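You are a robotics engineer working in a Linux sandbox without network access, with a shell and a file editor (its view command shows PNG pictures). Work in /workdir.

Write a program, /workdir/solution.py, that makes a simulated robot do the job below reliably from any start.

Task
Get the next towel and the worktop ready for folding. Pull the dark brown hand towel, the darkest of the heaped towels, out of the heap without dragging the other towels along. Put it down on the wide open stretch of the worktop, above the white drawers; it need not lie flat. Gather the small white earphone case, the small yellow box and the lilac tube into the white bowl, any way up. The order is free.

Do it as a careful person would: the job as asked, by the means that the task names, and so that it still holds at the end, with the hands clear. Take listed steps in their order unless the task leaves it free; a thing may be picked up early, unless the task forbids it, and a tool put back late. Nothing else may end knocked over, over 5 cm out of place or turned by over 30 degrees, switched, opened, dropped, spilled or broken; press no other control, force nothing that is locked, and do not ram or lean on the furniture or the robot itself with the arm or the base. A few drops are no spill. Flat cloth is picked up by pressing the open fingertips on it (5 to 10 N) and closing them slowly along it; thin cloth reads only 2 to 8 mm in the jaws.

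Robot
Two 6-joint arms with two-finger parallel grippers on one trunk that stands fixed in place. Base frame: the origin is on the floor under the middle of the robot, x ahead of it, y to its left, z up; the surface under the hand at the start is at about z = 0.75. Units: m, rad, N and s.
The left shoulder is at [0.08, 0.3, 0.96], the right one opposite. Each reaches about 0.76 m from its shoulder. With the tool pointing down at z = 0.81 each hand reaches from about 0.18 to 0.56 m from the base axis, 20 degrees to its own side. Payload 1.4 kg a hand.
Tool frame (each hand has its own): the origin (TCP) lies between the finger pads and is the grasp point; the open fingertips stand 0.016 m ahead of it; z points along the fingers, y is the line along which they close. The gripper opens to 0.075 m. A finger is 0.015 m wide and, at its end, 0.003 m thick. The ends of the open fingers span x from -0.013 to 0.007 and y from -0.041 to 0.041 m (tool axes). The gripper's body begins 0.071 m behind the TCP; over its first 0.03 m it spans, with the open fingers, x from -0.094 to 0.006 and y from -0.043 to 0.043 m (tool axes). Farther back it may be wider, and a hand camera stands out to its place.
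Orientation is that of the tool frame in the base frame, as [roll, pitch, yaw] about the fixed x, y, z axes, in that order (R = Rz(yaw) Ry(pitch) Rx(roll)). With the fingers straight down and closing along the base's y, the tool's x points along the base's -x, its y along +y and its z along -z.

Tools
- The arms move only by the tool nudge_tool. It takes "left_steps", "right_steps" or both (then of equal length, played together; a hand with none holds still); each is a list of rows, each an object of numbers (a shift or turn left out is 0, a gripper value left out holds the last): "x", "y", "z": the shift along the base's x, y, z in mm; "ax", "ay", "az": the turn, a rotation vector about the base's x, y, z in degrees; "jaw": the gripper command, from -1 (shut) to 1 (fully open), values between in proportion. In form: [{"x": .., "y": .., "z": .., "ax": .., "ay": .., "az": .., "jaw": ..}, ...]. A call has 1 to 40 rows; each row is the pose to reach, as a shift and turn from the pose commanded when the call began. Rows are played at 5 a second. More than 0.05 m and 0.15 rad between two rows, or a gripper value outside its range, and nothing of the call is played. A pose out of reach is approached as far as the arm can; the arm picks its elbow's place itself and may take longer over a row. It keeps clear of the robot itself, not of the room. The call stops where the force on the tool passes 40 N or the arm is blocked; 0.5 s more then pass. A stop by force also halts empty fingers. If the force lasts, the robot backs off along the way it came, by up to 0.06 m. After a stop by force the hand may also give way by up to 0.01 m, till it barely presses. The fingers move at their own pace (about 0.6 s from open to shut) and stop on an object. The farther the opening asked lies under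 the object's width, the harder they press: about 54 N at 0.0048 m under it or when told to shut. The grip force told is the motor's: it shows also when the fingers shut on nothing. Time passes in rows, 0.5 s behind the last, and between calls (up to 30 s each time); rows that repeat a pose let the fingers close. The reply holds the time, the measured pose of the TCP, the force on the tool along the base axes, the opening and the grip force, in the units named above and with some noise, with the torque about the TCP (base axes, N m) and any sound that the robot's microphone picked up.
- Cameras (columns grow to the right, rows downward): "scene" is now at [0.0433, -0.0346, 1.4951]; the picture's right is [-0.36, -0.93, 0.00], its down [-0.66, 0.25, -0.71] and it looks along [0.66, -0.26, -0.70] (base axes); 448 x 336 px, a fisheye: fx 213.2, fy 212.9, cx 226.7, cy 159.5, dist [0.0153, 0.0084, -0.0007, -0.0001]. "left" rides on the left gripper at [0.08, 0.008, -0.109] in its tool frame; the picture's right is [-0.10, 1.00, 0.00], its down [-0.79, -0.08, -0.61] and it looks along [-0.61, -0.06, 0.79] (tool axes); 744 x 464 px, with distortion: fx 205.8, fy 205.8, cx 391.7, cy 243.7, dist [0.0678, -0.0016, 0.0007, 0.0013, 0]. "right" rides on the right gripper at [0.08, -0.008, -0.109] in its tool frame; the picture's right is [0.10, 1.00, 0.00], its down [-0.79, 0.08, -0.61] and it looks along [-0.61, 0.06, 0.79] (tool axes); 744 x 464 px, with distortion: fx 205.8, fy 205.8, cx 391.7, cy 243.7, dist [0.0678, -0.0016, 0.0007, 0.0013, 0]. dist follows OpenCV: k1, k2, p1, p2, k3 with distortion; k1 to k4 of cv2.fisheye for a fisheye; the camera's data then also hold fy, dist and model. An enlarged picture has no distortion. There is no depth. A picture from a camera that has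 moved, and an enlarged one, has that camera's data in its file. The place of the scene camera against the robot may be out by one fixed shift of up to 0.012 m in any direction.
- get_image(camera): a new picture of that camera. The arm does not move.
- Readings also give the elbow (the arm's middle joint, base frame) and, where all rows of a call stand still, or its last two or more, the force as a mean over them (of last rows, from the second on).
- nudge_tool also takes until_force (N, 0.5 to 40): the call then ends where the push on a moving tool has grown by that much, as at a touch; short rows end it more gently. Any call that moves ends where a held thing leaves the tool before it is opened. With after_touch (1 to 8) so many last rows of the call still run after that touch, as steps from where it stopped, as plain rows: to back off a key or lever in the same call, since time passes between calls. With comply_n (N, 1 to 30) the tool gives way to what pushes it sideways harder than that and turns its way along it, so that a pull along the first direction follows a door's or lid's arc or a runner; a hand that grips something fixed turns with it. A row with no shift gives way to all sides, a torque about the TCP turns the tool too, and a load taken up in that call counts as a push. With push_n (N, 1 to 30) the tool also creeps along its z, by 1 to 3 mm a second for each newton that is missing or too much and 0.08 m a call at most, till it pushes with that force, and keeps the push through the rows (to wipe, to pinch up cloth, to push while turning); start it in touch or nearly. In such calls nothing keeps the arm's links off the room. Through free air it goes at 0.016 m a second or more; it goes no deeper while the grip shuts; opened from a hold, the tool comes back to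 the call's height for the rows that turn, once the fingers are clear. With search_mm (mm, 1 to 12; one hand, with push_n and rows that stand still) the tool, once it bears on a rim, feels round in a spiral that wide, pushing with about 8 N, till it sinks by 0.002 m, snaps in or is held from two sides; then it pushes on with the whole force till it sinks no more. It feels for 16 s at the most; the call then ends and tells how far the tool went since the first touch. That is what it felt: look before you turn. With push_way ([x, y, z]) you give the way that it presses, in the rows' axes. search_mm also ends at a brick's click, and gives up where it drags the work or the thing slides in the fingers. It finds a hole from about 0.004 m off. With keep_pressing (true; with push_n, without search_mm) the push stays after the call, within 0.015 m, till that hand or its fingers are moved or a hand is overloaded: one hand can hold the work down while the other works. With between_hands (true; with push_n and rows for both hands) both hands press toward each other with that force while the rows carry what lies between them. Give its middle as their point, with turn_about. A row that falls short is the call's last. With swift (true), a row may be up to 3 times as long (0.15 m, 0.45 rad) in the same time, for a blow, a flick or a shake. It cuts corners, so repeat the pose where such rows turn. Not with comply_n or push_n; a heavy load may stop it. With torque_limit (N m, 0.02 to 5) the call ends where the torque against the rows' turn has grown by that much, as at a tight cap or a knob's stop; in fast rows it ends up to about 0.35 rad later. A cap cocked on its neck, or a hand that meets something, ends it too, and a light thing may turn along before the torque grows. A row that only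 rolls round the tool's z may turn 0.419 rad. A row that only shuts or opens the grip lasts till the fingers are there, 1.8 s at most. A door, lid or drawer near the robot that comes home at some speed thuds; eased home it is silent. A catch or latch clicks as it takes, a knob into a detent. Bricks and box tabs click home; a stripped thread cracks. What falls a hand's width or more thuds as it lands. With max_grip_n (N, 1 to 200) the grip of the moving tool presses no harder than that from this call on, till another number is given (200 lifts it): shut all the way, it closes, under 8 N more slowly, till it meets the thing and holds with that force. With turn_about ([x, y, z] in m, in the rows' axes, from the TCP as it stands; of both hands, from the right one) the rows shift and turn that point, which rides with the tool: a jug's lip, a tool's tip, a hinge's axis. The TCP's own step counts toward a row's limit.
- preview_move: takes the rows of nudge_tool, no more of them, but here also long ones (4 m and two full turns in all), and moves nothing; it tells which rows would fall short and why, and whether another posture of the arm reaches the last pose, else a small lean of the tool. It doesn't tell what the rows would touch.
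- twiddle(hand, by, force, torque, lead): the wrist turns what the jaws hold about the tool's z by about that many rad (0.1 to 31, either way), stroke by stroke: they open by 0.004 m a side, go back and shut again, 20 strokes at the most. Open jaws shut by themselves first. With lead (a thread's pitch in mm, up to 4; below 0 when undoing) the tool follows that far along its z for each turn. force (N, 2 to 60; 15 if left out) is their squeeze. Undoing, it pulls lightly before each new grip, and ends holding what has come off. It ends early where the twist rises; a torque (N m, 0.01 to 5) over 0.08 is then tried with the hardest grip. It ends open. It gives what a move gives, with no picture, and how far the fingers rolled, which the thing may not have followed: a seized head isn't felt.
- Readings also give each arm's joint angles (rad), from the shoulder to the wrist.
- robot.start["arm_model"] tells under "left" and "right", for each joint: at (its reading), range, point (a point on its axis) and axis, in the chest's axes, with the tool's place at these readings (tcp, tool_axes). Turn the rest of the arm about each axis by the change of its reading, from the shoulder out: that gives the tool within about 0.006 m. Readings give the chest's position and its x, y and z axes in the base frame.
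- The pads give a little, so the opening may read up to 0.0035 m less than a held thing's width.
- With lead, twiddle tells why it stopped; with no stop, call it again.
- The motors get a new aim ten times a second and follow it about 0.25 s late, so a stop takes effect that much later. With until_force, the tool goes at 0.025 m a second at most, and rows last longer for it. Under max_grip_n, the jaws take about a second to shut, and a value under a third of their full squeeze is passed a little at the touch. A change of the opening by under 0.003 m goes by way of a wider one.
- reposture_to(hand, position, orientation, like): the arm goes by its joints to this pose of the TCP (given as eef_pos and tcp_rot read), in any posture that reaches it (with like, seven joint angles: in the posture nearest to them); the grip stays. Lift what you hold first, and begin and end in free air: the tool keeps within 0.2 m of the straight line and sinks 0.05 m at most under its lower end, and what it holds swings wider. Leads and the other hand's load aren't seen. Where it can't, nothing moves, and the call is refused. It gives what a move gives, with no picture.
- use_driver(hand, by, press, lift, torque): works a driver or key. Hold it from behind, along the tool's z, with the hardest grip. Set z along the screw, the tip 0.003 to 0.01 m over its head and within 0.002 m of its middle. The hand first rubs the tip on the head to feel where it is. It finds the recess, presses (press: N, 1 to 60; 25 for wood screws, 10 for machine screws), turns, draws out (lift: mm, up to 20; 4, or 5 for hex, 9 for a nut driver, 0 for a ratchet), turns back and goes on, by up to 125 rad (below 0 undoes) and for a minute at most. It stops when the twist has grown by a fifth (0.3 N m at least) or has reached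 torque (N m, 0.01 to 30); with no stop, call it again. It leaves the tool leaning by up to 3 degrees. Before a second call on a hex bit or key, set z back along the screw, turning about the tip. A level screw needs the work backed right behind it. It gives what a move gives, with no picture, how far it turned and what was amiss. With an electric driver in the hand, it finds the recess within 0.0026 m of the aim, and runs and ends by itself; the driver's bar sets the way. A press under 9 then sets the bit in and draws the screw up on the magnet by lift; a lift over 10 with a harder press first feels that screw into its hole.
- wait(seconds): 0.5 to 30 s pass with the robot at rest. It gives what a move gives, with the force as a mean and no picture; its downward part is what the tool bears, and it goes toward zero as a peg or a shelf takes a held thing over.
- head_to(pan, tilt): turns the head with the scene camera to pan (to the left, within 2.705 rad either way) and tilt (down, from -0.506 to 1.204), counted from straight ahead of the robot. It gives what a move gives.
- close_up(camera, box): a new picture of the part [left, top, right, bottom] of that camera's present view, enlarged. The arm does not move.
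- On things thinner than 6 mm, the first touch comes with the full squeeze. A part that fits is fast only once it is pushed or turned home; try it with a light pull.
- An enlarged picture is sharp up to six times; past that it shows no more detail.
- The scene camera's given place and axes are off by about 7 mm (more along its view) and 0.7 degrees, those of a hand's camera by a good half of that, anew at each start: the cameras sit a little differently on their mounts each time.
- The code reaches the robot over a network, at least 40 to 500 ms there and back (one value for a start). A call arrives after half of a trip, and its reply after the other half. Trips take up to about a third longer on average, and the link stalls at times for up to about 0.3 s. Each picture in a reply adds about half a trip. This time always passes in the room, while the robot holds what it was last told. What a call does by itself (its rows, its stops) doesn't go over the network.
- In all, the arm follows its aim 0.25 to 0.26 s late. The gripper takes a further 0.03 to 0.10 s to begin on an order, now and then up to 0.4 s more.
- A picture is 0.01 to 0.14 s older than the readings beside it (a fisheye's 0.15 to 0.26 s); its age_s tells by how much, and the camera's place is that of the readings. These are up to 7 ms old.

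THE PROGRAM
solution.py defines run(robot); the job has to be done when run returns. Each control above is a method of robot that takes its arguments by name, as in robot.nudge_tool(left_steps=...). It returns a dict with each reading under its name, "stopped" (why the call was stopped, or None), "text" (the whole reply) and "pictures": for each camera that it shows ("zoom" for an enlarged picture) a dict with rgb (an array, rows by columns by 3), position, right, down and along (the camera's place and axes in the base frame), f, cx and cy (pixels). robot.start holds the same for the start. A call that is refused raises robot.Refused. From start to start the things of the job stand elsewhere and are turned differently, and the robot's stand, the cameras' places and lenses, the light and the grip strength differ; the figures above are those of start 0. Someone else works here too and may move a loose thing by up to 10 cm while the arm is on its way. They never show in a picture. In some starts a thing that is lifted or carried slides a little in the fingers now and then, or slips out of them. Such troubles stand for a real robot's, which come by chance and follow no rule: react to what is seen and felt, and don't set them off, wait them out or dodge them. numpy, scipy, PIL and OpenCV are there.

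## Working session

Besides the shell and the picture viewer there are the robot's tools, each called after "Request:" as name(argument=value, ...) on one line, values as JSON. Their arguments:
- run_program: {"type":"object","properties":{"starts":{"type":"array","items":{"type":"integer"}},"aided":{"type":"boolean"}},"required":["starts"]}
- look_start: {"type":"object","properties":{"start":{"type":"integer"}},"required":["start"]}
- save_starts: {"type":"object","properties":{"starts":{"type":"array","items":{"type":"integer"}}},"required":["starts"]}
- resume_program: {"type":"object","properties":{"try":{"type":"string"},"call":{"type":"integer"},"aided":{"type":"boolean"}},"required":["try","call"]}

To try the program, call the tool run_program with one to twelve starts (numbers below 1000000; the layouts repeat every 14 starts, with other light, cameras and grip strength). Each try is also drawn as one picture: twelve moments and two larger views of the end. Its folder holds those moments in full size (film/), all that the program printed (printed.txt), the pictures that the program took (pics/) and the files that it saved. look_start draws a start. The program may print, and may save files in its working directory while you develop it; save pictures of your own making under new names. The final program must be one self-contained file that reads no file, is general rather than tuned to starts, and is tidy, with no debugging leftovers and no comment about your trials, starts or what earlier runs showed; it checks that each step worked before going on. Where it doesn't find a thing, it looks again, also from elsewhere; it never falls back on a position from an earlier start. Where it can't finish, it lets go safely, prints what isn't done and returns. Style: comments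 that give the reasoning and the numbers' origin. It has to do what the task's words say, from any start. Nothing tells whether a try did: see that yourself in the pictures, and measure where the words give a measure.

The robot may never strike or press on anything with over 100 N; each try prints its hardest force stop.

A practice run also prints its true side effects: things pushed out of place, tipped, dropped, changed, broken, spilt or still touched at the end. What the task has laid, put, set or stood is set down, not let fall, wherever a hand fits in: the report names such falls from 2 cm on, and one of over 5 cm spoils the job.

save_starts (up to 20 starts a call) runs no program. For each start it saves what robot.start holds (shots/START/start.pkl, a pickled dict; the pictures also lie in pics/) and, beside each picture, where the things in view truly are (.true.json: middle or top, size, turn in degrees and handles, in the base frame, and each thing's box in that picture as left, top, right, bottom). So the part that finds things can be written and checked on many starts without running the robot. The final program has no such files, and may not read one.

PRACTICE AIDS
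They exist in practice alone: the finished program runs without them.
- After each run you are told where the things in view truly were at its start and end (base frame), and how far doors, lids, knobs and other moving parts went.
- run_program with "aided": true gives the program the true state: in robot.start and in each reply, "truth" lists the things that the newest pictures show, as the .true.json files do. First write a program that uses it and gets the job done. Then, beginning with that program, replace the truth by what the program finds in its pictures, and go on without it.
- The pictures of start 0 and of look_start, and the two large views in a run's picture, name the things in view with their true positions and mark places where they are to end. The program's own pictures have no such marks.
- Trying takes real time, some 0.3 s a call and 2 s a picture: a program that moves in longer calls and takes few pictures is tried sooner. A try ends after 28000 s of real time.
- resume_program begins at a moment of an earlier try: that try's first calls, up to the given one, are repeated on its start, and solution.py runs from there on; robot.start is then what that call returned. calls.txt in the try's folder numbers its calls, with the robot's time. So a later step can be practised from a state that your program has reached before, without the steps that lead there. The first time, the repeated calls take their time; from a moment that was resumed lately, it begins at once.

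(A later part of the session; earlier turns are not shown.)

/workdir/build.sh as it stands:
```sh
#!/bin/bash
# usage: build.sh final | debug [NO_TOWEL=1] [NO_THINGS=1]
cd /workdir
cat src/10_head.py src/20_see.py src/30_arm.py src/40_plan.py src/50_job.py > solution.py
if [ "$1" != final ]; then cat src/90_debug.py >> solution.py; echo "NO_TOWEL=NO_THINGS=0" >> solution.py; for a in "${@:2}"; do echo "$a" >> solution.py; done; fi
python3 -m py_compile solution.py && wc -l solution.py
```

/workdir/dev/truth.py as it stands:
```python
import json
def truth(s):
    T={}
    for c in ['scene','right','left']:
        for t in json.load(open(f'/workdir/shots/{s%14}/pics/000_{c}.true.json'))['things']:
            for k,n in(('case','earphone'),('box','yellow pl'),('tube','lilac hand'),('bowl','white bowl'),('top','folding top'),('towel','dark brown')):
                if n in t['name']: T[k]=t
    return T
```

```bash
cd /workdir && cat src/30_arm.py src/40_plan.py
```

```text
# ------------------------------------------------------------------ the arms

# Link lengths and joint ranges are those of robot.start["arm_model"].
SHOULDER = {"left": np.array([0.06, 0.3, 0.96]), "right": np.array([0.06, -0.3, 0.96])}
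HIP, UPPER_ARM, WRIST = 0.02, 0.264, 0.074
FOREARM, FOREARM_BEND = np.hypot(0.245, 0.06), np.arctan2(0.06, 0.245)
TCP_OFFSET = np.array([0.044, 0.0, 0.1663])   # from the wrist's middle, in tool axes
TOOL_AXES = np.array([[0.0, 0, 1], [0, 1, 0], [-1, 0, 0]])
# The elbow is kept 0.2 rad short of straight, where the arm sags and wanders.
LOWEST = np.array([-2.58, -1.535, FOREARM_BEND + 0.2, -1.535, -1.535, -2.059])
HIGHEST = np.array([2.58, 2.059, 3.054, 1.535, 1.535, 2.059])
FULL_OPENING = 0.075

Pose = namedtuple("Pose", "xyz axes")


def aimed(yaw, pitch=0.0, roll=0.0):
    """Tool axes with the fingers down and closing across the heading `yaw`.

    pitch swings the fingertips toward that heading, roll to its left.
    """
    return rot("ZYX", (yaw, -pitch, roll)) @ np.diag([-1.0, 1.0, -1.0])


def forward(side, joints):
    """The tool's pose at these joint angles."""
    swing, lift, elbow, pitch, yaw, roll = np.moveaxis(joints, -1, 0)
    fore = lift + elbow - FOREARM_BEND
    slope = lift + elbow + pitch - np.pi / 2
    out = HIP + UPPER_ARM * np.sin(lift) + FOREARM * np.sin(fore) + WRIST * np.cos(slope)
    high = UPPER_ARM * np.cos(lift) + FOREARM * np.cos(fore) - WRIST * np.sin(slope)
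    axes = rot("Z", (swing,)) @ rot("YZX", (slope, yaw, roll)) @ TOOL_AXES
    return Pose(SHOULDER[side] + at(direction(swing) * out[..., None], high) + axes @ TCP_OFFSET, axes)


def inverse(side, xyz, axes):
    """The joint angles for tool poses, elbow up, and their least distance from a joint's limit."""
    wrist = xyz - axes @ TCP_OFFSET - SHOULDER[side]
    swing = heading(wrist)
    local = rot("Z", (-swing,)) @ axes @ TOOL_AXES.T
    slope = np.arctan2(-local[..., 2, 0], local[..., 0, 0])
    yaw = np.arcsin(np.clip(local[..., 1, 0], -1, 1))
    roll = np.arctan2(-local[..., 1, 2], local[..., 1, 1])
    out = length(wrist[..., :2]) - HIP - WRIST * np.cos(slope)
    high = wrist[..., 2] + WRIST * np.sin(slope)
    bend = np.arccos(np.clip((out ** 2 + high ** 2 - UPPER_ARM ** 2 - FOREARM ** 2)
                             / (2 * UPPER_ARM * FOREARM), -1, 1))
    lift = np.arctan2(out, high) - np.arctan2(FOREARM * np.sin(bend), UPPER_ARM + FOREARM * np.cos(bend))
    elbow = bend + FOREARM_BEND
    joints = np.stack([swing, lift, elbow, slope - lift - elbow + np.pi / 2, yaw, roll], -1)
    return joints, np.minimum(joints - LOWEST, HIGHEST - joints).min(-1)


def from_shoulder(side, xy):
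    """Distance and heading of a place from an arm's first axis."""
    way = xy - SHOULDER[side][:2]
    return length(way), heading(way)


def reach_out(side, distance, yaw, z, least=0.0):
    """The pose at that distance, heading and height with the least pitch the arm allows."""
    xyz = at(SHOULDER[side][:2] + distance * direction(yaw), z)
    choices = aimed(yaw, np.arange(least, 2.0, 0.05))
    able = inverse(side, xyz, choices)[1] > 0.1
    return Pose(xyz, choices[able.argmax()]) if able.any() else None


class Arm:
    """One arm.  Rows count from the robot's last command, so that is kept here as `aim`."""

    def __init__(self, robot, side):
        self.robot, self.side, self.readings = robot, side, robot.start
        self.aim = self.pose()
        self.parked = False

    def pose(self):
        return Pose(np.array(self.readings[self.side + "_eef_pos"]),
                    Rotation.from_euler("xyz", self.readings[self.side + "_tcp_rot"]).as_matrix())

    def opening(self):
        return self.readings[self.side + "_width"]

    def look(self):
        return self.robot.get_image(camera=self.side)["pictures"][self.side]

    def nudge(self, rows, **options):
        self.readings = self.robot.nudge_tool(**{self.side + "_steps": rows}, **options)

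    def set_jaws(self, *openings, **options):
        self.nudge([{"jaw": 2 * opening / FULL_OPENING - 1} for opening in openings], **options)

    def play(self, poses):
        """Run through poses, 20 to a call, so that no row turns over 180 degrees from the first."""
        self.parked = False
        for first in range(0, len(poses), 20):
            part = poses[first:first + 20]
            steps = [np.r_[1000 * (xyz - self.aim.xyz), np.degrees(turn_between(self.aim.axes, axes))]
                     for xyz, axes in part]
            self.nudge([dict(zip(("x", "y", "z", "ax", "ay", "az"), step.tolist())) for step in steps])
            self.aim = part[-1]
            # The soft joints give 25 mm at 10 N; more than 45 mm means that a row fell short.
            if self.readings["stopped"] or length(self.pose().xyz - self.aim.xyz) > 0.045:
                self.aim = self.pose()
                raise Trouble(self.readings["stopped"] or f"the {self.side} arm fell short")

    def line(self, *goals, step=0.03):
        """Move straight from goal to goal."""
        poses, last = [], self.aim
        for goal in goals:
            shift, turn = goal.xyz - last.xyz, turn_between(last.axes, goal.axes)
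            count = int(max(length(shift) / step, length(turn) / 0.12)) + 1
            poses += [Pose(last.xyz + share * shift, Rotation.from_rotvec(share * turn).as_matrix() @ last.axes)
                      for share in np.arange(1, count + 1) / count]
            last = goal
        self.play(poses)

    def swing(self, *goals, step=0.04):
        """Move from goal to goal joint by joint, which stays in reach, and never dip between."""
        poses, last = [], self.aim
        for goal in goals:
            xyz, axes = forward(self.side, np.linspace(*(inverse(self.side, *end)[0] for end in (last, goal)), 400))
            xyz[:, 2] = np.maximum(xyz[:, 2], min(last.xyz[2], goal.xyz[2]))
            turns = Rotation.from_matrix(axes[1:] @ axes[:-1].transpose(0, 2, 1)).magnitude()
            effort = np.cumsum(np.maximum(length(np.diff(xyz, axis=0)) / step, turns / 0.12)) + 1e-9
            count = int(effort[-1]) + 1
            marks = np.searchsorted(effort, effort[-1] * np.arange(1, count) / count) + 1
            poses += [Pose(xyz[mark], axes[mark]) for mark in marks] + [goal]
            last = goal
        self.play(poses)

    def trim(self):
        """In free air: take a sag of over 5 mm into the aim, so that the next move makes up for it."""
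        if length(self.pose().xyz - self.aim.xyz) > 0.005:
            self.aim = Pose(self.pose().xyz, self.aim.axes)

    def rise(self):
        """Go straight up, if need be, till the fingers are 60 mm over the bowl's rim."""
        if self.aim.xyz[2] < 0.87:
            inward = -0.02 * direction(from_shoulder(self.side, self.aim.xyz[:2])[1])
            self.line(Pose(at(self.aim.xyz[:2] + inward, 0.89), self.aim.axes))

    def park(self):
        """Hold the hand high at the robot's side, out of the head camera's view of the worktop."""
        if not self.parked:
            self.rise()
            distance, yaw = (0.3, -1.65) if self.side == "right" else (0.23, 0.7)
            self.swing(reach_out(self.side, distance, yaw, 1.02))
            self.parked = True


# ------------------------------------------------------------------ grasps and releases

Block = namedtuple("Block", "kind xy yaw top")           # a thing in the way of the fingers
Grasp = namedtuple("Grasp", "side pose yaw opening cost")
Release = namedtuple("Release", "hover pose block")

HOVER = 0.12          # from this height the hand camera sees 12 cm all round the thing
BOWL_HOVER = 0.89     # TCP height at which a held thing clears the rim by 4 cm or more


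def hand_points(opening):
    """Points on the fingers, the body and the camera, in tool axes; the first four are the tips."""
    # z, the x of the finger's slanted edge and its thickness: given at both ends, taken
    # as even between them.
    sections = ((0.016, -0.013, 0.003), (-0.005, -0.022, 0.009), (-0.026, -0.036, 0.015),
                (-0.048, -0.055, 0.021), (-0.071, -0.094, 0.028))
    half = [(x, opening / 2 + thick, z) for z, edge, thick in sections for x in (edge, 0.007)]
    half += [(0.007, 0.043, -0.1), (0.06, 0.03, -0.118), (0.1, 0.03, -0.09), (0.115, 0.03, -0.115)]
    return np.array([(x, side * y, z) for x, y, z in half for side in (1, -1)])


def underside(kind):
    """A grid of points on the face that a thing lies on, its length along x."""
    return np.array(list(product(np.linspace(-0.45, 0.45, 5) * kind.length,
                                 np.linspace(-0.45, 0.45, 3) * kind.width)))


def ground(xy, bowl, blocks, margin):
    """The height of what stands at these places, everything widened by a margin."""
    off_middle = length(xy - bowl.xy)
    up_the_wall = np.clip((off_middle + margin - FLOOR_RADIUS) / (RIM_RADIUS - FLOOR_RADIUS), 0, 1)
    # The wall curves up from the flat floor; the power is read off pictures of the bowl.
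    shell = FLOOR_HEIGHT + (RIM_HEIGHT - FLOOR_HEIGHT) * up_the_wall ** 1.5
    height = np.where(off_middle < RIM_RADIUS + margin + 0.003, shell, 0)
    for kind, middle, yaw, top in blocks:
        local = np.abs(turned(xy - middle, -yaw)) - margin
        over = (local[..., 0] < kind.length / 2) & (local[..., 1] < kind.width / 2)
        height = np.maximum(height, top * over)
    return height


def bowl_pitch(side, bowl):
    """By how much that hand must lean to reach into the bowl; infinite if it cannot."""
    distance, yaw = from_shoulder(side, bowl.xy)
    pose = reach_out(side, distance - 0.01, yaw, TABLE + 0.03)
    pitch = np.arccos(-pose.axes[2, 2]) if pose else np.inf
    return pitch if pitch < 1.1 else np.inf


def plan_grasp(side, kind, seen, bowl, blocks, present=None):
    """That hand's best way to take a thing across its width, or None.

    Pitch keeps the pads flat on the thing and is even wanted where the hand must lean
    at the bowl, so that the thing arrives about level.  Roll makes one finger miss the
    thing's foot and is used only for reach or room.
    """
    flip, pitch, roll = np.radians(list(product((0, 180), range(-20, 31, 10), range(-30, 31, 6)))).T
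    axes = aimed(seen.yaw + flip, pitch, roll)
    lean = bowl_pitch(side, bowl)
    awkward = (0.7 * lean + 0.6 * np.abs(pitch - min(0.6 * lean, 0.35))
               + 0.05 / kind.height * np.abs(roll))
    if present is not None:     # a change of plan costs a new look
        awkward += 0.8 * Rotation.from_matrix(axes @ present.T).magnitude()
    found = []
    # Room on each side of the thing: 17 mm if there is space, as the aim may be 8 mm off.
    for room, worry in ((0.017, 0.0), (0.011, 0.15), (0.007, 0.4)):
        opening = kind.width + 2 * room
        points = hand_points(opening) @ axes.transpose(0, 2, 1)
        xyz = at(np.tile(seen.xy, (len(axes), 1)), TABLE - points[:, :4, 2].min(1))
        points += xyz[:, None]
        clash = (TABLE + ground(points[..., :2], bowl, blocks, 0.007) - points[..., 2]).max(1)
        joints, spare = inverse(side, xyz, axes)
        spare = np.minimum(spare, inverse(side, xyz + HOVER * UP, axes)[1])
        cost = (awkward + worry + 60 * np.maximum(clash, 0) + 0.1 * np.abs(joints[:, 5])
                + 2 * np.maximum(0.15 - spare, 0))
        cost[spare < 0.03] = np.inf
        i = cost.argmin()
        found.append(Grasp(side, Pose(xyz[i], axes[i]), seen.yaw + flip[i], opening, cost[i]))
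    return min((grasp for grasp in found if grasp.cost < np.inf), key=lambda g: g.cost, default=None)


def plan_release(side, kind, held, bowl, blocks, present=None):
    """Where in the bowl a held thing comes to rest with the least fall, or None.

    `held` is its underside in tool axes.  Each pose is lowered till the thing or the hand
    meets the bowl or its contents; the gap then left under the thing is the fall.
    """
    _, outward = from_shoulder(side, bowl.xy)
    turn, pitch, along, across = np.array(list(product(
        np.radians(range(-30, 31, 15)), np.radians(range(0, 61, 4)),
        (-0.03, -0.02, -0.01, 0, 0.01), np.arange(-0.04, 0.041, 0.005)))).T
    yaw = outward + turn
    axes = aimed(yaw, pitch)
    thing = held @ axes.transpose(0, 2, 1)
    hand = hand_points(kind.width + 0.008) @ axes.transpose(0, 2, 1)
    middle = bowl.xy + direction(yaw) * along[:, None] + direction(yaw + np.pi / 2) * across[:, None]
    xy = middle - thing[..., :2].mean(1)
    under = ground(xy[:, None] + thing[..., :2], bowl, blocks, 0) - thing[..., 2]
    tips = ground(xy[:, None] + hand[:, :8, :2], bowl, blocks, 0) - hand[:, :8, 2]
    rest = ground(xy[:, None] + hand[:, 8:, :2], bowl, blocks, 0.01) - hand[:, 8:, 2] + 0.005
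    high = np.max([under.max(1), tips.max(1), rest.max(1)], axis=0)
    fall = high - under.mean(1)
    bottom = high + thing[..., 2].mean(1)
    cost = (fall + 0.3 * bottom + 0.012 * pitch + 0.004 * np.abs(turn)
            + 0.6 * np.maximum(np.hypot(along, across) - 0.025, 0))
    if not blocks:              # the first thing leaves half of the floor to the second
        cost += 0.6 * np.abs(np.abs(across) - 0.02)
    if present is not None:
        cost += 0.03 * Rotation.from_matrix(axes @ present.T).magnitude()
    # 3 mm too low, so that the thing is sure to bear on something; that is about 1 N.
    xyz = at(xy, bowl.foot + high - 0.003)
    # The way in slants a little, as the arm reaches less far higher up.
    hover = at(xy - 0.025 * direction(yaw), BOWL_HOVER + bowl.foot - TABLE)
    spare = np.minimum(inverse(side, xyz, axes)[1], inverse(side, hover, axes)[1])
    cost += 0.05 * np.maximum(0.2 - spare, 0)
    cost[spare < 0.03] = np.inf
    i = cost.argmin()
    if cost[i] == np.inf:
        return None
    block = Block(kind, middle[i] - bowl.xy, yaw[i], bottom[i] - fall[i] / 2 + kind.height)
    return Release(Pose(hover[i], axes[i]), Pose(xyz[i], axes[i]), block)


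def raised(pose, height):
    return Pose(pose.xyz + height * UP, pose.axes)
```

```bash
cd /workdir && cat src/50_job.py src/90_debug.py
```

```text
# ------------------------------------------------------------------ the job

FRONT, FRONT_RADIUS = np.array([0.35, 0.0]), 0.5      # all that either hand can reach ahead
THING_VIEWS = ((-0.1, 0.95), (0.55, 0.95), (-0.75, 0.95))            # pan and tilt of the head
TOWEL_VIEWS = ((-0.75, 0.85), (-0.1, 0.85), (-1.3, 0.85), (0.55, 0.85))
ZOOM = [117, 50, 337, 270]    # the middle of the head picture, 60 degrees wide and twice as sharp


class Job:
    def __init__(self, robot):
        self.robot = robot
        self.arms = {side: Arm(robot, side) for side in ("right", "left")}
        self.bowl = None
        self.lying = {}           # kind: Seen, for what lies on the worktop
        self.last_seen = {}       # kind: the place where it was last seen or held
        self.stowed = {}          # kind: Block, for what is in the bowl, from the bowl's middle
        self.failures = []        # (kind, side) of each attempt that failed
        self.towel_done = False

    def park(self, but=None):
        for arm in self.arms.values():
            if arm is not but:
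                arm.park()

    def head_picture(self, view, box=ZOOM):
        self.robot.head_to(pan=view[0], tilt=view[1])
        if box is None:
            return self.robot.get_image(camera="scene")["pictures"]["scene"]
        return self.robot.close_up(camera="scene", box=box)["pictures"]["zoom"]

    # -------------------------------------------------------------- the small things

    def survey(self):
        """Find the bowl and what lies beside it, turning the head while something is missing."""
        self.park()
        self.lying, bowl, pics = {}, None, []
        for view in THING_VIEWS:
            pics.append(self.head_picture(view))
            bowl = bowl or find_bowl(pics[-1], FRONT, FRONT_RADIUS)
            while bowl and pics:
                pic = pics.pop()
                self.bowl = bowl
                for kind in KINDS:
                    seen = None if kind in self.lying else find_thing(pic, kind, FRONT, FRONT_RADIUS, bowl)
                    # The end of a drawer's handle can score 0.75 as the case; only a clear
                    # match outweighs having put it into the bowl.
                    if seen and (kind not in self.stowed or seen.score > 0.85):
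                        self.stowed.pop(kind, None)
                        self.lying[kind], self.last_seen[kind] = seen, seen.xy
            if bowl and len(self.lying) + len(self.stowed) == len(KINDS):
                return
        if not bowl:
            raise Trouble("the bowl is not to be seen")

    def search(self, kind):
        """Look with a hand camera where the head cannot: in and behind the bowl, close to the chest."""
        places = [self.bowl.xy] + [self.last_seen[kind]] * (kind in self.last_seen)
        for place in places + [np.array([0.25, y]) for y in (-0.3, 0.0, 0.3)]:
            arm = min(self.arms.values(), key=lambda arm: from_shoulder(arm.side, place)[0])
            distance, yaw = from_shoulder(arm.side, place)
            self.park(but=arm)
            arm.set_jaws(FULL_OPENING)
            arm.swing(reach_out(arm.side, np.clip(distance, 0.2, 0.58), yaw, 0.95))
            pic = arm.look()
            seen = find_thing(pic, kind, self.bowl.xy, 0.09, self.bowl, inside=True)
            if seen and place is places[0]:
                self.stowed[kind] = Block(kind, seen.xy - self.bowl.xy, seen.yaw, FLOOR_HEIGHT + kind.height)
                return
            seen = find_thing(pic, kind, place, 0.22, self.bowl)
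            if seen:
                self.lying[kind] = seen
                return
        raise Trouble(f"the {kind.name} is not to be seen")

    def grasp_for(self, arm, kind, present=None):
        blocks = [Block(other, seen.xy, seen.yaw, other.height)
                  for other, seen in self.lying.items() if other is not kind]
        return plan_grasp(arm.side, kind, self.lying[kind], self.bowl, blocks, present)

    def choose_arm(self, kind):
        """The hand with the easier grasp; one that has failed or would first have to come counts less."""
        options = [(grasp.cost + 0.1 * arm.parked + 0.3 * self.failures.count((kind, side)), side)
                   for side, arm in self.arms.items() if (grasp := self.grasp_for(arm, kind))]
        if not options:
            raise Trouble(f"no hand can take the {kind.name} to the bowl")
        return self.arms[min(options)[1]]

    def straddle(self, arm, kind):
        """Come down with the open fingers on both sides of a thing, looking at each stage.

        Each look corrects the aim.  A correction larger than the camera's own error at that
        height means that the thing has been moved, and the hand starts again from above.
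        """
        heights, errors = (HOVER, 0.055, 0.0), (0.03, 0.013)
        stage, present, opening = 0, None, None
        for _ in range(10):
            grasp = self.grasp_for(arm, kind, present)
            if grasp is None:
                raise Trouble(f"the {kind.name} lies out of the {arm.side} hand's reach")
            if stage == 2 and length(turn_between(present, grasp.pose.axes)) > 0.3:
                stage = 1
            if stage == 0:
                arm.rise()
            if grasp.opening != opening:
                opening = grasp.opening
                arm.set_jaws(opening)
            if stage == 0:
                arm.swing(raised(grasp.pose, HOVER))
            else:
                arm.line(*(raised(grasp.pose, height) for height in heights[1:stage + 1]), step=0.015)
            present, pic = grasp.pose.axes, arm.look()
            before = self.lying[kind]
            seen = (find_thing(pic, kind, before.xy, 0.13, self.bowl) if stage == 0 else
                    find_thing(pic, kind, before.xy, 0.04))
            if seen:
                self.lying[kind], self.last_seen[kind] = seen, seen.xy
            elif stage == 0:
                raise Trouble(f"the {kind.name} is not under the hand")
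            if stage == 2:
                # The fingers may hide the thing here; then the grip itself will tell.
                along, across = turned(self.lying[kind].xy - arm.pose().xyz[:2], -grasp.yaw)
                if abs(along) < kind.length / 4 and abs(across) < (opening - kind.width) / 2 + 0.003:
                    return grasp, along
                stage = 0
                continue
            arm.trim()
            if stage == 0:
                self.update_neighbours(pic, kind)
            shift = length(seen.xy - before.xy) if seen else np.inf
            stage = stage + 1 if shift < errors[stage] else stage if shift < 0.03 else 0
        raise Trouble(f"the {kind.name} does not lie still")

    def update_neighbours(self, pic, kind):
        """The hand camera also tells best where the things next to the fingers lie."""
        for other, before in self.lying.items():
            if other is not kind and length(before.xy - self.lying[kind].xy) < 0.12:
                self.lying[other] = find_thing(pic, other, before.xy, 0.04, self.bowl) or before

    def check_hold(self, arm, kind):
        """The pads give by 3.5 mm, and a thing that lies on its side is up to 5 mm narrower."""
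        if not kind.height - 0.006 < arm.opening() < kind.width + 0.008:
            raise Trouble(f"the {kind.name} is not in the fingers")
        self.last_seen[kind] = arm.pose().xyz[:2]

    def hover_over_bowl(self, arm, kind, held):
        """Bring a held thing over the bowl until a look from there agrees with the plan."""
        bowl, present, settled = self.bowl._replace(foot=TABLE), None, False
        for attempt in range(6):
            blocks = [block._replace(xy=bowl.xy + block.xy) for block in self.stowed.values()]
            release = plan_release(arm.side, kind, held, bowl, blocks, present)
            if release is None:
                raise Trouble(f"the bowl is out of the {arm.side} hand's reach")
            if settled:
                return release
            arm.swing(release.hover, step=0.03)
            self.check_hold(arm, kind)
            arm.trim()
            present = release.pose.axes
            seen = find_bowl(arm.look(), bowl.xy, 0.12, pivot=arm.pose().xyz)
            if seen:
                settled = length(seen.xy - bowl.xy) < 0.03
                # The fitted height is uncertain by as much as it is large, so half is taken.
                bowl = seen._replace(foot=TABLE + np.clip((seen.foot - TABLE) / 2, -0.003, 0.01))
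            else:
                # Without the hand camera, two agreeing looks by the head must do.
                seen = find_bowl(self.head_picture(THING_VIEWS[0]), FRONT, FRONT_RADIUS)
                settled = bool(seen and attempt and length(seen.xy - bowl.xy) < 0.015)
                bowl = seen._replace(foot=TABLE) if seen else bowl
            if length(bowl.xy - self.bowl.xy) > 0.035:
                self.bowl = bowl
        raise Trouble("the bowl is not to be seen under the hand")

    def stow(self, arm, kind):
        """Take one thing from the worktop and set it down in the bowl."""
        self.park(but=arm)
        grasp, along = self.straddle(arm, kind)
        # 20 N holds these light things well and dents neither the card box nor the tube.
        arm.set_jaws(0, 0, 0, max_grip_n=20)
        try:
            self.check_hold(arm, kind)
            xyz, axes = arm.pose()
            foot = at(xyz[:2] + turned(underside(kind) + (along, 0), grasp.yaw), TABLE)
            del self.lying[kind]
            arm.line(Pose(at(arm.aim.xyz[:2], BOWL_HOVER - 0.015), arm.aim.axes), step=0.02)
            self.check_hold(arm, kind)
            release = self.hover_over_bowl(arm, kind, (foot - xyz) @ axes)
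            arm.line(release.hover, raised(release.pose, 0.02), step=0.02)
            arm.line(release.pose, step=0.007)
            self.check_hold(arm, kind)
        except Trouble:
            self.put_back(arm, grasp)
            raise
        arm.set_jaws(arm.opening() + 0.01)
        self.stowed[kind] = release.block
        arm.line(release.hover, step=0.02)

    def put_back(self, arm, grasp):
        """Let go safely: what is still in the fingers goes back to where it lay."""
        if arm.opening() > 0.008 and arm.aim.xyz[2] > grasp.pose.xyz[2] + 0.01:
            arm.rise()
            arm.swing(raised(grasp.pose, HOVER), step=0.03)
            arm.line(grasp.pose, step=0.015)
        if arm.opening() > 0.008:
            arm.set_jaws(min(arm.opening() + 0.02, FULL_OPENING))

    def gather(self):
        """Put all the small things into the bowl; after any mishap, look at everything anew."""
        while True:
            self.survey()
            todo = [kind for kind in KINDS if kind not in self.stowed
                    and sum(failed is kind for failed, _ in self.failures) < 5]
            if not todo:
                return
            for kind in todo:
                arm = None
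                try:
                    if kind not in self.lying:
                        self.search(kind)
                    if kind in self.lying:
                        arm = self.choose_arm(kind)
                        self.stow(arm, kind)
                except Trouble as trouble:
                    print(f"{kind.name}: {trouble}")
                    self.failures.append((kind, arm and arm.side))
                    break

    # -------------------------------------------------------------- the towel

    def find_towel(self):
        """The best place to pinch the brown towel; the head turns on till it sees a good one."""
        self.park()
        found = []
        for view in TOWEL_VIEWS:
            pic = self.head_picture(view)
            hem = find_hem(pic, 0.55 * direction(view[0]), 0.4)
            if hem and min(from_shoulder(side, hem.xy)[0] for side in SHOULDER) < 0.68:
                found.append(hem)
                if hem.score > 3:       # all brown, straight, near a corner and clear of the others
                    break
        if not found:
            raise Trouble("the brown towel is not to be seen")
        return best_of(found)

    def choose_spot(self, side):
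        """The middle of the open stretch, or the nearest roomy place to it that the hand reaches."""
        plan, room = open_worktop(self.head_picture((-0.3, 0.9), box=None), np.array([0.5, 0.0]), 0.9)
        room = np.minimum(room, np.maximum(length(plan.xy - self.bowl.xy) - RIM_RADIUS, 0)) if self.bowl else room
        room *= (length(plan.xy) < 0.8) & (plan.xy[..., 0] > 0.2)
        middle = plan.xy[room > 0.7 * room.max()].mean(0)
        room *= from_shoulder(side, plan.xy)[0] < 0.62
        if room.max() < 0.12:
            raise Trouble("no open stretch of worktop is within reach")
        # The heaped towel is about 0.25 m across; 0.22 m all round leaves it a good margin.
        roomy = plan.xy[room >= min(0.22, 0.9 * room.max())]
        return roomy[length(roomy - middle).argmin()]

    def pinch_pose(self, side, hem):
        """Fingers across the towel's edge, the outer one 15 mm lower: that is the folds' thickness."""
        _, outward = from_shoulder(side, hem.xy)
        yaw = outward + half_turn(hem.yaw - outward)
        roll = 0.2 * np.sign(np.cos(yaw - hem.yaw))
        # Commanded 20 mm under where the tips land, the soft arm presses with about 9 N.
        xyz = at(hem.xy, TABLE + 0.006)
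        turns = np.array([np.sin(outward), -np.cos(outward), 0]) * np.arange(0.2, 1.0, 0.05)[:, None]
        axes = Rotation.from_rotvec(turns).as_matrix() @ aimed(yaw, 0, roll)
        able = np.minimum(inverse(side, xyz, axes)[1], inverse(side, xyz + 0.16 * UP, axes)[1]) > 0.05
        if not able.any():
            raise Trouble("the brown towel is out of reach")
        return Pose(xyz, axes[able.argmax()])

    def pinch(self, arm, hem):
        """Aim by the hand camera, press the open fingertips on the towel and close them slowly."""
        arm.set_jaws(FULL_OPENING, max_grip_n=200)
        for height, error in ((0.16, 0.05), (0.09, 0.02)):
            for _ in range(3):
                arm.swing(raised(self.pinch_pose(arm.side, hem), height))
                arm.trim()
                before, hem = hem, find_hem(arm.look(), hem.xy, error + 0.03)
                if hem is None:
                    raise Trouble("the brown towel is not under the hand")
                if length(hem.xy - before.xy) < error:
                    break
        pose = self.pinch_pose(arm.side, hem)
        arm.line(raised(pose, 0.07), raised(pose, 0.045), pose, step=0.015)
        arm.set_jaws(*np.linspace(0.85 * FULL_OPENING, 0, 6))
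        self.check_towel(arm)

    @staticmethod
    def check_towel(arm):
        """One fold reads 5 mm in the jaws, all of them 15 mm, empty jaws nothing."""
        if arm.opening() < 0.0015:
            raise Trouble("the towel is not in the fingers")

    def draw_out_and_lay(self, arm, spot):
        """Lift the towel straight up, carry it hanging and let it fold onto the spot.

        Pulled sideways it would take the towels that lie on it along; lifted, it lets
        them slide off.  It hangs by up to 0.55 m.
        """
        distance, yaw = from_shoulder(arm.side, arm.aim.xyz[:2])
        way = [raised(arm.aim, 0.1)] + [self.hang(arm, distance, yaw, height) for height in (0.2, 0.3, 0.42, 0.56)]
        arm.swing(*way, step=0.025)
        self.check_towel(arm)
        # The lower end lands 8 cm beyond the spot and the hand ends as far short of it,
        # so that the towel sinks away from the fingers and not onto them.
        reach, yaw = from_shoulder(arm.side, spot)
        arm.swing(self.hang(arm, min(distance, reach), yaw, 0.56), step=0.03)
        self.check_towel(arm)
        arm.swing(*(self.hang(arm, reach + beyond, yaw, height) for beyond, height in
                    ((0.08, 0.36), (0.04, 0.24), (-0.02, 0.13), (-0.08, 0.04))), step=0.03)

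    @staticmethod
    def hang(arm, distance, yaw, height):
        """A pose that high over the worktop and as nearly that far out as the arm reaches."""
        poses = (reach_out(arm.side, out, yaw, TABLE + height, 0.25) for out in np.arange(distance, 0.1, -0.01))
        return next(pose for pose in poses if pose)

    def towel_lies_at(self, spot):
        """Whether the brown towel lies round the spot, with no other towel at or on it."""
        self.park()
        plan = Plan(self.head_picture((heading(spot), 0.85)), spot, 0.45, TABLE + 0.012, 0.003)
        dark, brown, others = towel_masks(plan)
        patches, _ = ndimage.label(plan.without_specks(dark, 0.006))
        near = patches[brown & (length(plan.xy - spot) < 0.2) & (patches > 0)]
        if not near.size:
            return False
        patch = patches == np.bincount(near).argmax()
        # Folded small it covers 0.02 square metres; the heap is many times larger, and blue.
        return (patch.sum() * plan.cell ** 2 > 0.008 and others[patch].mean() < 0.2
                and length(plan.xy[patch].mean(0) - spot) < 0.16)

    def move_towel(self):
        spot = None
        for _ in range(4):
            try:
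                hem = self.find_towel()
                arm = min(self.arms.values(), key=lambda arm: from_shoulder(arm.side, hem.xy)[0])
                spot = self.choose_spot(arm.side) if spot is None else spot
                try:
                    self.pinch(arm, hem)
                    self.draw_out_and_lay(arm, spot)
                finally:
                    self.let_go_of_towel(arm)
            except Trouble as trouble:
                print(f"brown towel: {trouble}")
            self.towel_done = spot is not None and self.towel_lies_at(spot)
            if self.towel_done:
                return

    def let_go_of_towel(self, arm):
        """Open the hand, but low over the worktop if the towel still hangs from it."""
        distance, yaw = from_shoulder(arm.side, arm.aim.xyz[:2])
        if 0.0015 < arm.opening() < 0.04 and arm.aim.xyz[2] > TABLE + 0.06:
            arm.swing(self.hang(arm, distance, yaw, 0.05), step=0.03)
        arm.set_jaws(0.05)
        if arm.aim.xyz[2] < TABLE + 0.2:
            arm.swing(self.hang(arm, distance - 0.06, yaw, 0.2), step=0.03)


def run(robot):
    job = Job(robot)
    for step in (job.gather, job.move_towel, job.park):
        try:
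            step()
        except (Trouble, robot.Refused) as trouble:
            print(f"Given up: {trouble}")
    undone = [f"the {kind.name} is not in the bowl" for kind in KINDS if kind not in job.stowed]
    undone += ["the brown towel is not on the open worktop"] * (not job.towel_done)
    print("Not done: " + "; ".join(undone) if undone else "Done.")


# ================================================================== development logging
import time as _time
_LOG = open("log.txt", "w")
_T0 = _time.time()
np.set_printoptions(precision=3, suppress=True, linewidth=200)
_STATE = {"truth": {}, "t": 0}
def _log(*a):
    print(f"[{_STATE['t']:6.1f} r{_time.time()-_T0:5.0f}]", *a, file=_LOG, flush=True)
def _fmt(v):
    if isinstance(v, Kind): return v.name.split()[-1]
    if isinstance(v, Arm): return v.side
    if isinstance(v, Pose):
        z = v.axes[:, 2]; return f"P({v.xyz} lean {np.degrees(np.arccos(np.clip(-z[2],-1,1))):.0f} hd {np.degrees(np.arctan2(-v.axes[0,1], v.axes[1,1])):.0f})"
    if isinstance(v, dict): return "pic" if "rgb" in v else "dict"
    if isinstance(v, tuple): return "(" + ", ".join(map(_fmt, v)) + ")"
    if isinstance(v, list): return "[" + ", ".join(map(_fmt, v)) + "]"
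    if isinstance(v, (float, np.floating)): return f"{v:.3f}"
    if isinstance(v, np.ndarray): return str(v) if v.size < 5 else "arr"
    if isinstance(v, Job): return ""
    return str(v)
def _wrap(owner, name):
    f = owner[name] if isinstance(owner, dict) else getattr(owner, name)
    def g(*a, **k):
        r = f(*a, **k); _log(name, *[_fmt(x) for x in a], "->", _fmt(r)); return r
    if isinstance(owner, dict): owner[name] = g
    else: setattr(owner, name, g)
for _n in ("find_thing", "find_bowl", "find_hem", "plan_grasp", "plan_release"): _wrap(globals(), _n)
for _n in ("choose_spot", "towel_lies_at", "straddle", "search"): _wrap(Job, _n)
class _Spy:
    def __init__(s, r): s._r = r; s.start = r.start; s.Refused = r.Refused; s.n = 0
    def __getattr__(s, name):
        def f(**k):
            rep = getattr(s._r, name)(**k); s.n += 1
            _STATE["t"] = rep.get("time_s", _STATE["t"])
            if name == "nudge_tool":
                h = "left" if "left_steps" in k else "right"
                _log(f"#{s.n}", h, len(k[h + "_steps"]), "rows at", np.array(rep[h + "_eef_pos"]), "w", rep[h + "_width"], "g", rep[h + "_finger_force"], "F", rep[h + "_ft_force"], rep["stopped"] or "", rep.get("sound") or "")
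            else:
                _log(f"#{s.n}", name, k)
            for t in rep.get("truth", []):
                if any(w in t["name"] for w in ("earphone", "yellow pl", "lilac hand", "white bowl", "towel")) and "centre" in t:
                    old = _STATE["truth"].get(t["name"])
                    if old is None or np.linalg.norm(np.array(old) - t["centre"]) > 0.003:
                        _log("      TRUTH", t["name"], t["centre"], "yaw", t.get("yaw"), "tilt", t.get("tilt")); _STATE["truth"][t["name"]] = t["centre"]
            return rep
        return f
_run = run
def run(robot):
    if NO_TOWEL:
        Job.move_towel = lambda self: (self.find_towel(), self.choose_spot("right"))
    if NO_THINGS:
        Job.gather = Job.survey
    _run(_Spy(robot))
```

```bash
cd /workdir && cat dev/fake.py; ls runs; ls dev view
```

```text
"""No physics: checks row limits, reach and the plans, with perception replaced by the truth."""
import sys,json,pickle,numpy as np
sys.path[:0]=['/workdir','/workdir/dev']
import solution as S
from truth import truth
from geo import load
from scipy.spatial.transform import Rotation as Rot
np.set_printoptions(precision=3,suppress=True)
class Fake:
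    class Refused(Exception): pass
    def __init__(s,n,shake=0,seed=0):
        s.start=pickle.load(open(f'/workdir/shots/{n}/start.pkl','rb')); s.st=dict(s.start); T=s.T=truth(n); s.n=n
        r=np.random.default_rng(seed)
        s.things={k:[np.array(T[m]['centre'][:2])+shake*r.uniform(-1,1,2),np.radians(T[m]['yaw']+o)+(shake>0)*r.uniform(0,3)] for k,m,o in((S.CASE,'case',0),(S.BOX,'box',90),(S.TUBE,'tube',90))}
        s.bowl=np.array(T['bowl']['centre'][:2]); s.held=None; s.calls=0; s.low=9
    def nudge_tool(s,**kw):
        s.calls+=1
        for h in('left','right'):
            rows=kw.get(h+'_steps')
            if not rows: continue
            assert len(rows)<=40
            p0=np.array(s.st[h+'_eef_pos']);R0=Rot.from_euler('xyz',s.st[h+'_tcp_rot']).as_matrix();pp,RR=p0,R0
            s.st=dict(s.st)
            for r in rows:
                p=p0+np.array([r.get(k,0) for k in 'xyz'])/1000;R=Rot.from_rotvec(np.radians([r.get(k,0) for k in('ax','ay','az')])).as_matrix()@R0
                assert np.linalg.norm(p-pp)<=.05 and Rot.from_matrix(R@RR.T).magnitude()<=.15,(p-pp,Rot.from_matrix(R@RR.T).magnitude())
                if S.inverse(h,p,R)[1]<-.03: print('   UNREACHABLE',p,S.inverse(h,p,R))
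                pp,RR=p,R
                if 'jaw' in r:
                    assert -1<=r['jaw']<=1; w=(r['jaw']+1)*.0375
                    near=[k for k,v in s.things.items() if np.linalg.norm(v[0]-p[:2])<.02]
                    if w<.01 and near: s.held=near[0]; w=s.held.width; del s.things[s.held]
                    elif w<.01: w=.012
                    s.st[h+'_width']=w
            s.st[h+'_eef_pos']=p.tolist(); s.st[h+'_tcp_rot']=Rot.from_matrix(R).as_euler('xyz').tolist(); s.st['time_s']+=len(rows)*.2+.6
        return s.st
    def __getattr__(s,n): return lambda **k: dict(pictures=dict(zoom=0,scene=0,left=0,right=0))
pr,pg=S.plan_release,S.plan_grasp
def lean(P): return round(np.degrees(np.arccos(np.clip(-P.axes[2,2],-1,1))))
def go(n,shake=0,seed=0,verbose=True):
    f=Fake(n,shake,seed); out={}
    S.find_thing=lambda pic,kind,c,r,bowl=None,inside=False: S.Seen(*f.things[kind],1.) if kind in f.things else None
    S.find_bowl=lambda *a,**k: S.Bowl(f.bowl,.75,1.)
    top=f.T['top']; a0=np.radians(top['yaw']+135); hem=S.turned(np.array([.406,-.601])-[.644,-.276],a0)+top['top'][:2]
    S.find_hem=lambda *a: S.Seen(hem,np.radians(124)+a0,3.5)
    S.Job.choose_spot=lambda self,side: (lambda d,y: S.SHOULDER[side][:2]+min(d,.62)*S.direction(y))(*S.from_shoulder(side,np.array(top['top'][:2])))
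    S.Job.towel_lies_at=lambda *a: True
    def g(side,kind,seen,bowl,blocks,present=None):
        r=pg(side,kind,seen,bowl,blocks,present)
        if present is not None and r: out[kind]=f"{kind.name[-4:]} {side[0]} z{r.pose.xyz[2]:.3f} l{lean(r.pose)} r{np.degrees(np.arcsin(r.pose.axes[2,1])):.0f} o{(r.opening-kind.width)*500:.0f}"
        return r
    def p(side,kind,held,bowl,blocks,present=None):
        r=pr(side,kind,held,bowl,blocks,present)
        if present is not None and r: out[kind]+=f" > l{lean(r.pose)} {np.round(S.turned(r.block.xy,-r.block.yaw)*1000)} t{np.degrees(r.block.yaw-S.from_shoulder(side,bowl.xy)[1]):.0f} z{r.pose.xyz[2]:.3f}"
        return r
    S.plan_grasp,S.plan_release=g,p
    S.run(f)
    if verbose: print(n,round(f.st['time_s']),f.calls,' | '.join(out.values()))
if __name__=='__main__':
    if sys.argv[1]=='shake':
        for seed in range(int(sys.argv[2])): go(seed%14,.07,seed)
    else:
        for n in sys.argv[1:]: go(int(n))
002_start0
004_start0
005_start0
005_start1
005_start12
005_start3
005_start8
005_start9
006_start14
006_start15
006_start16
006_start17
006_start18
006_start19
006_start20
006_start21
006_start22
006_start23
006_start24
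006_start26
dev:
base.py
camerr.py
colours.py
exp1.py
exp2.py
exp3.py
exp4.py
fake.py
geo.py
mont.py
t_kin.py
t_see.py
tab.py
test_see.py
truth.py
v1.py
v2.py
v3.py
v4.py
v5.py
v6.py
v7.py
v8.py
v9.py

view:
a.png
b.png
c.png
```

```bash
cd /workdir && python3 - <<'E'
s=open('dev/fake.py').read()
s=s.replace("""                    elif w<.01: w=.012
""","""                    elif w<.01: w=s.held.width if s.held else .012
                    elif w>.03 and s.held and w>s.held.width: s.held=None
""")
open('dev/fake.py','w').write(s)
E
./build.sh final && time python3 dev/fake.py 0 1 2 3 4 5 6 7 8 9 10 11 12 13 2>&1 | tail -40
```

```text
1078 solution.py
Done.
0 115 55 case r z0.767 l20 r0 o17 > l44 [ 10. -20.] t0 z0.779 |  box l z0.767 l20 r0 o17 > l40 [-10.  20.] t15 z0.786 | tube r z0.767 l20 r0 o17 > l36 [-20. -15.] t0 z0.798
Done.
1 94 50 case r z0.767 l10 r0 o17 > l24 [ 0. 20.] t0 z0.778 |  box r z0.767 l10 r0 o17 > l28 [ 10. -25.] t0 z0.780 | tube r z0.767 l10 r0 o17 > l20 [-20.  15.] t0 z0.802
Done.
2 113 54 case r z0.767 l10 r0 o17 > l20 [-0. 20.] t0 z0.777 |  box l z0.766 l0 r0 o17 > l8 [ 10. -25.] t30 z0.778 | tube r z0.767 l10 r0 o17 > l16 [-20.  15.] t0 z0.802
Done.
3 103 52 case l z0.767 l10 r0 o17 > l8 [ -0. -20.] t0 z0.774 |  box l z0.767 l30 r0 o17 > l20 [-10.  20.] t-15 z0.776 | tube r z0.767 l20 r0 o17 > l28 [-10.  -0.] t0 z0.802
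Done.
4 97 51 case l z0.766 l0 r0 o17 > l0 [ -0. -15.] t0 z0.771 |  box l z0.766 l0 r0 o17 > l0 [ 0. 25.] t0 z0.777 | tube l z0.767 l10 r0 o17 > l8 [10. 25.] t0 z0.801
Done.
5 103 52 case l z0.767 l10 r-0 o17 > l8 [ -0. -20.] t0 z0.774 |  box l z0.767 l10 r0 o17 > l4 [-10.  20.] t-15 z0.776 | tube r z0.767 l10 r-0 o17 > l20 [-20. -15.] t0 z0.800
Done.
6 95 50 case r z0.767 l10 r0 o17 > l24 [10. 20.] t0 z0.776 |  box r z0.767 l10 r0 o17 > l24 [ 10. -25.] t0 z0.779 | tube r z0.767 l10 r0 o17 > l20 [-10.  20.] t0 z0.801
Done.
7 100 51 case l z0.767 l30 r0 o17 > l20 [-10. -20.] t0 z0.775 |  box l z0.767 l10 r0 o17 > l12 [-0. 25.] t0 z0.777 | tube r z0.767 l20 r0 o17 > l24 [-20.  10.] t0 z0.802
Done.
8 100 52 case r z0.767 l10 r-0 o17 > l16 [ 10. -20.] t0 z0.775 |  box l z0.767 l10 r0 o17 > l4 [-20.  15.] t15 z0.780 | tube l z0.767 l30 r0 o17 > l28 [-10.  15.] t15 z0.804
Done.
9 101 51 case r z0.767 l10 r-0 o17 > l20 [  0. -20.] t0 z0.777 |  box l z0.767 l10 r-0 o17 > l8 [-10.  20.] t30 z0.778 | tube l z0.767 l20 r0 o17 > l20 [-0. 10.] t0 z0.801
Done.
10 98 50 case r z0.767 l10 r0 o17 > l20 [ 10. -20.] t0 z0.775 |  box r z0.767 l10 r0 o17 > l20 [10. 25.] t0 z0.777 | tube r z0.767 l10 r0 o17 > l16 [-10. -20.] t0 z0.800
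Done.
11 96 50 case r z0.766 l0 r0 o17 > l12 [10. 20.] t0 z0.775 |  box r z0.766 l0 r0 o17 > l12 [ 10. -25.] t0 z0.777 | tube r z0.766 l0 r0 o17 > l8 [-10.  20.] t0 z0.800
Done.
12 110 52 case l z0.770 l6 r-6 o17 > l4 [-0. 20.] t0 z0.777 |  box l z0.766 l0 r0 o17 > l4 [ -0. -25.] t0 z0.777 | tube r z0.767 l20 r-0 o17 > l44 [-10.  15.] t-30 z0.799
Done.
13 104 52 case l z0.766 l0 r0 o17 > l8 [ -0. -20.] t0 z0.775 |  box r z0.767 l10 r0 o17 > l32 [10. 25.] t-15 z0.783 | tube r z0.767 l10 r0 o17 > l20 [-10.  20.] t30 z0.803
real	0m4.768s
user	0m4.591s
sys	0m0.303s
```

```bash
cd /workdir && ./build.sh debug NO_TOWEL=1
```

```text
1135 solution.py
```

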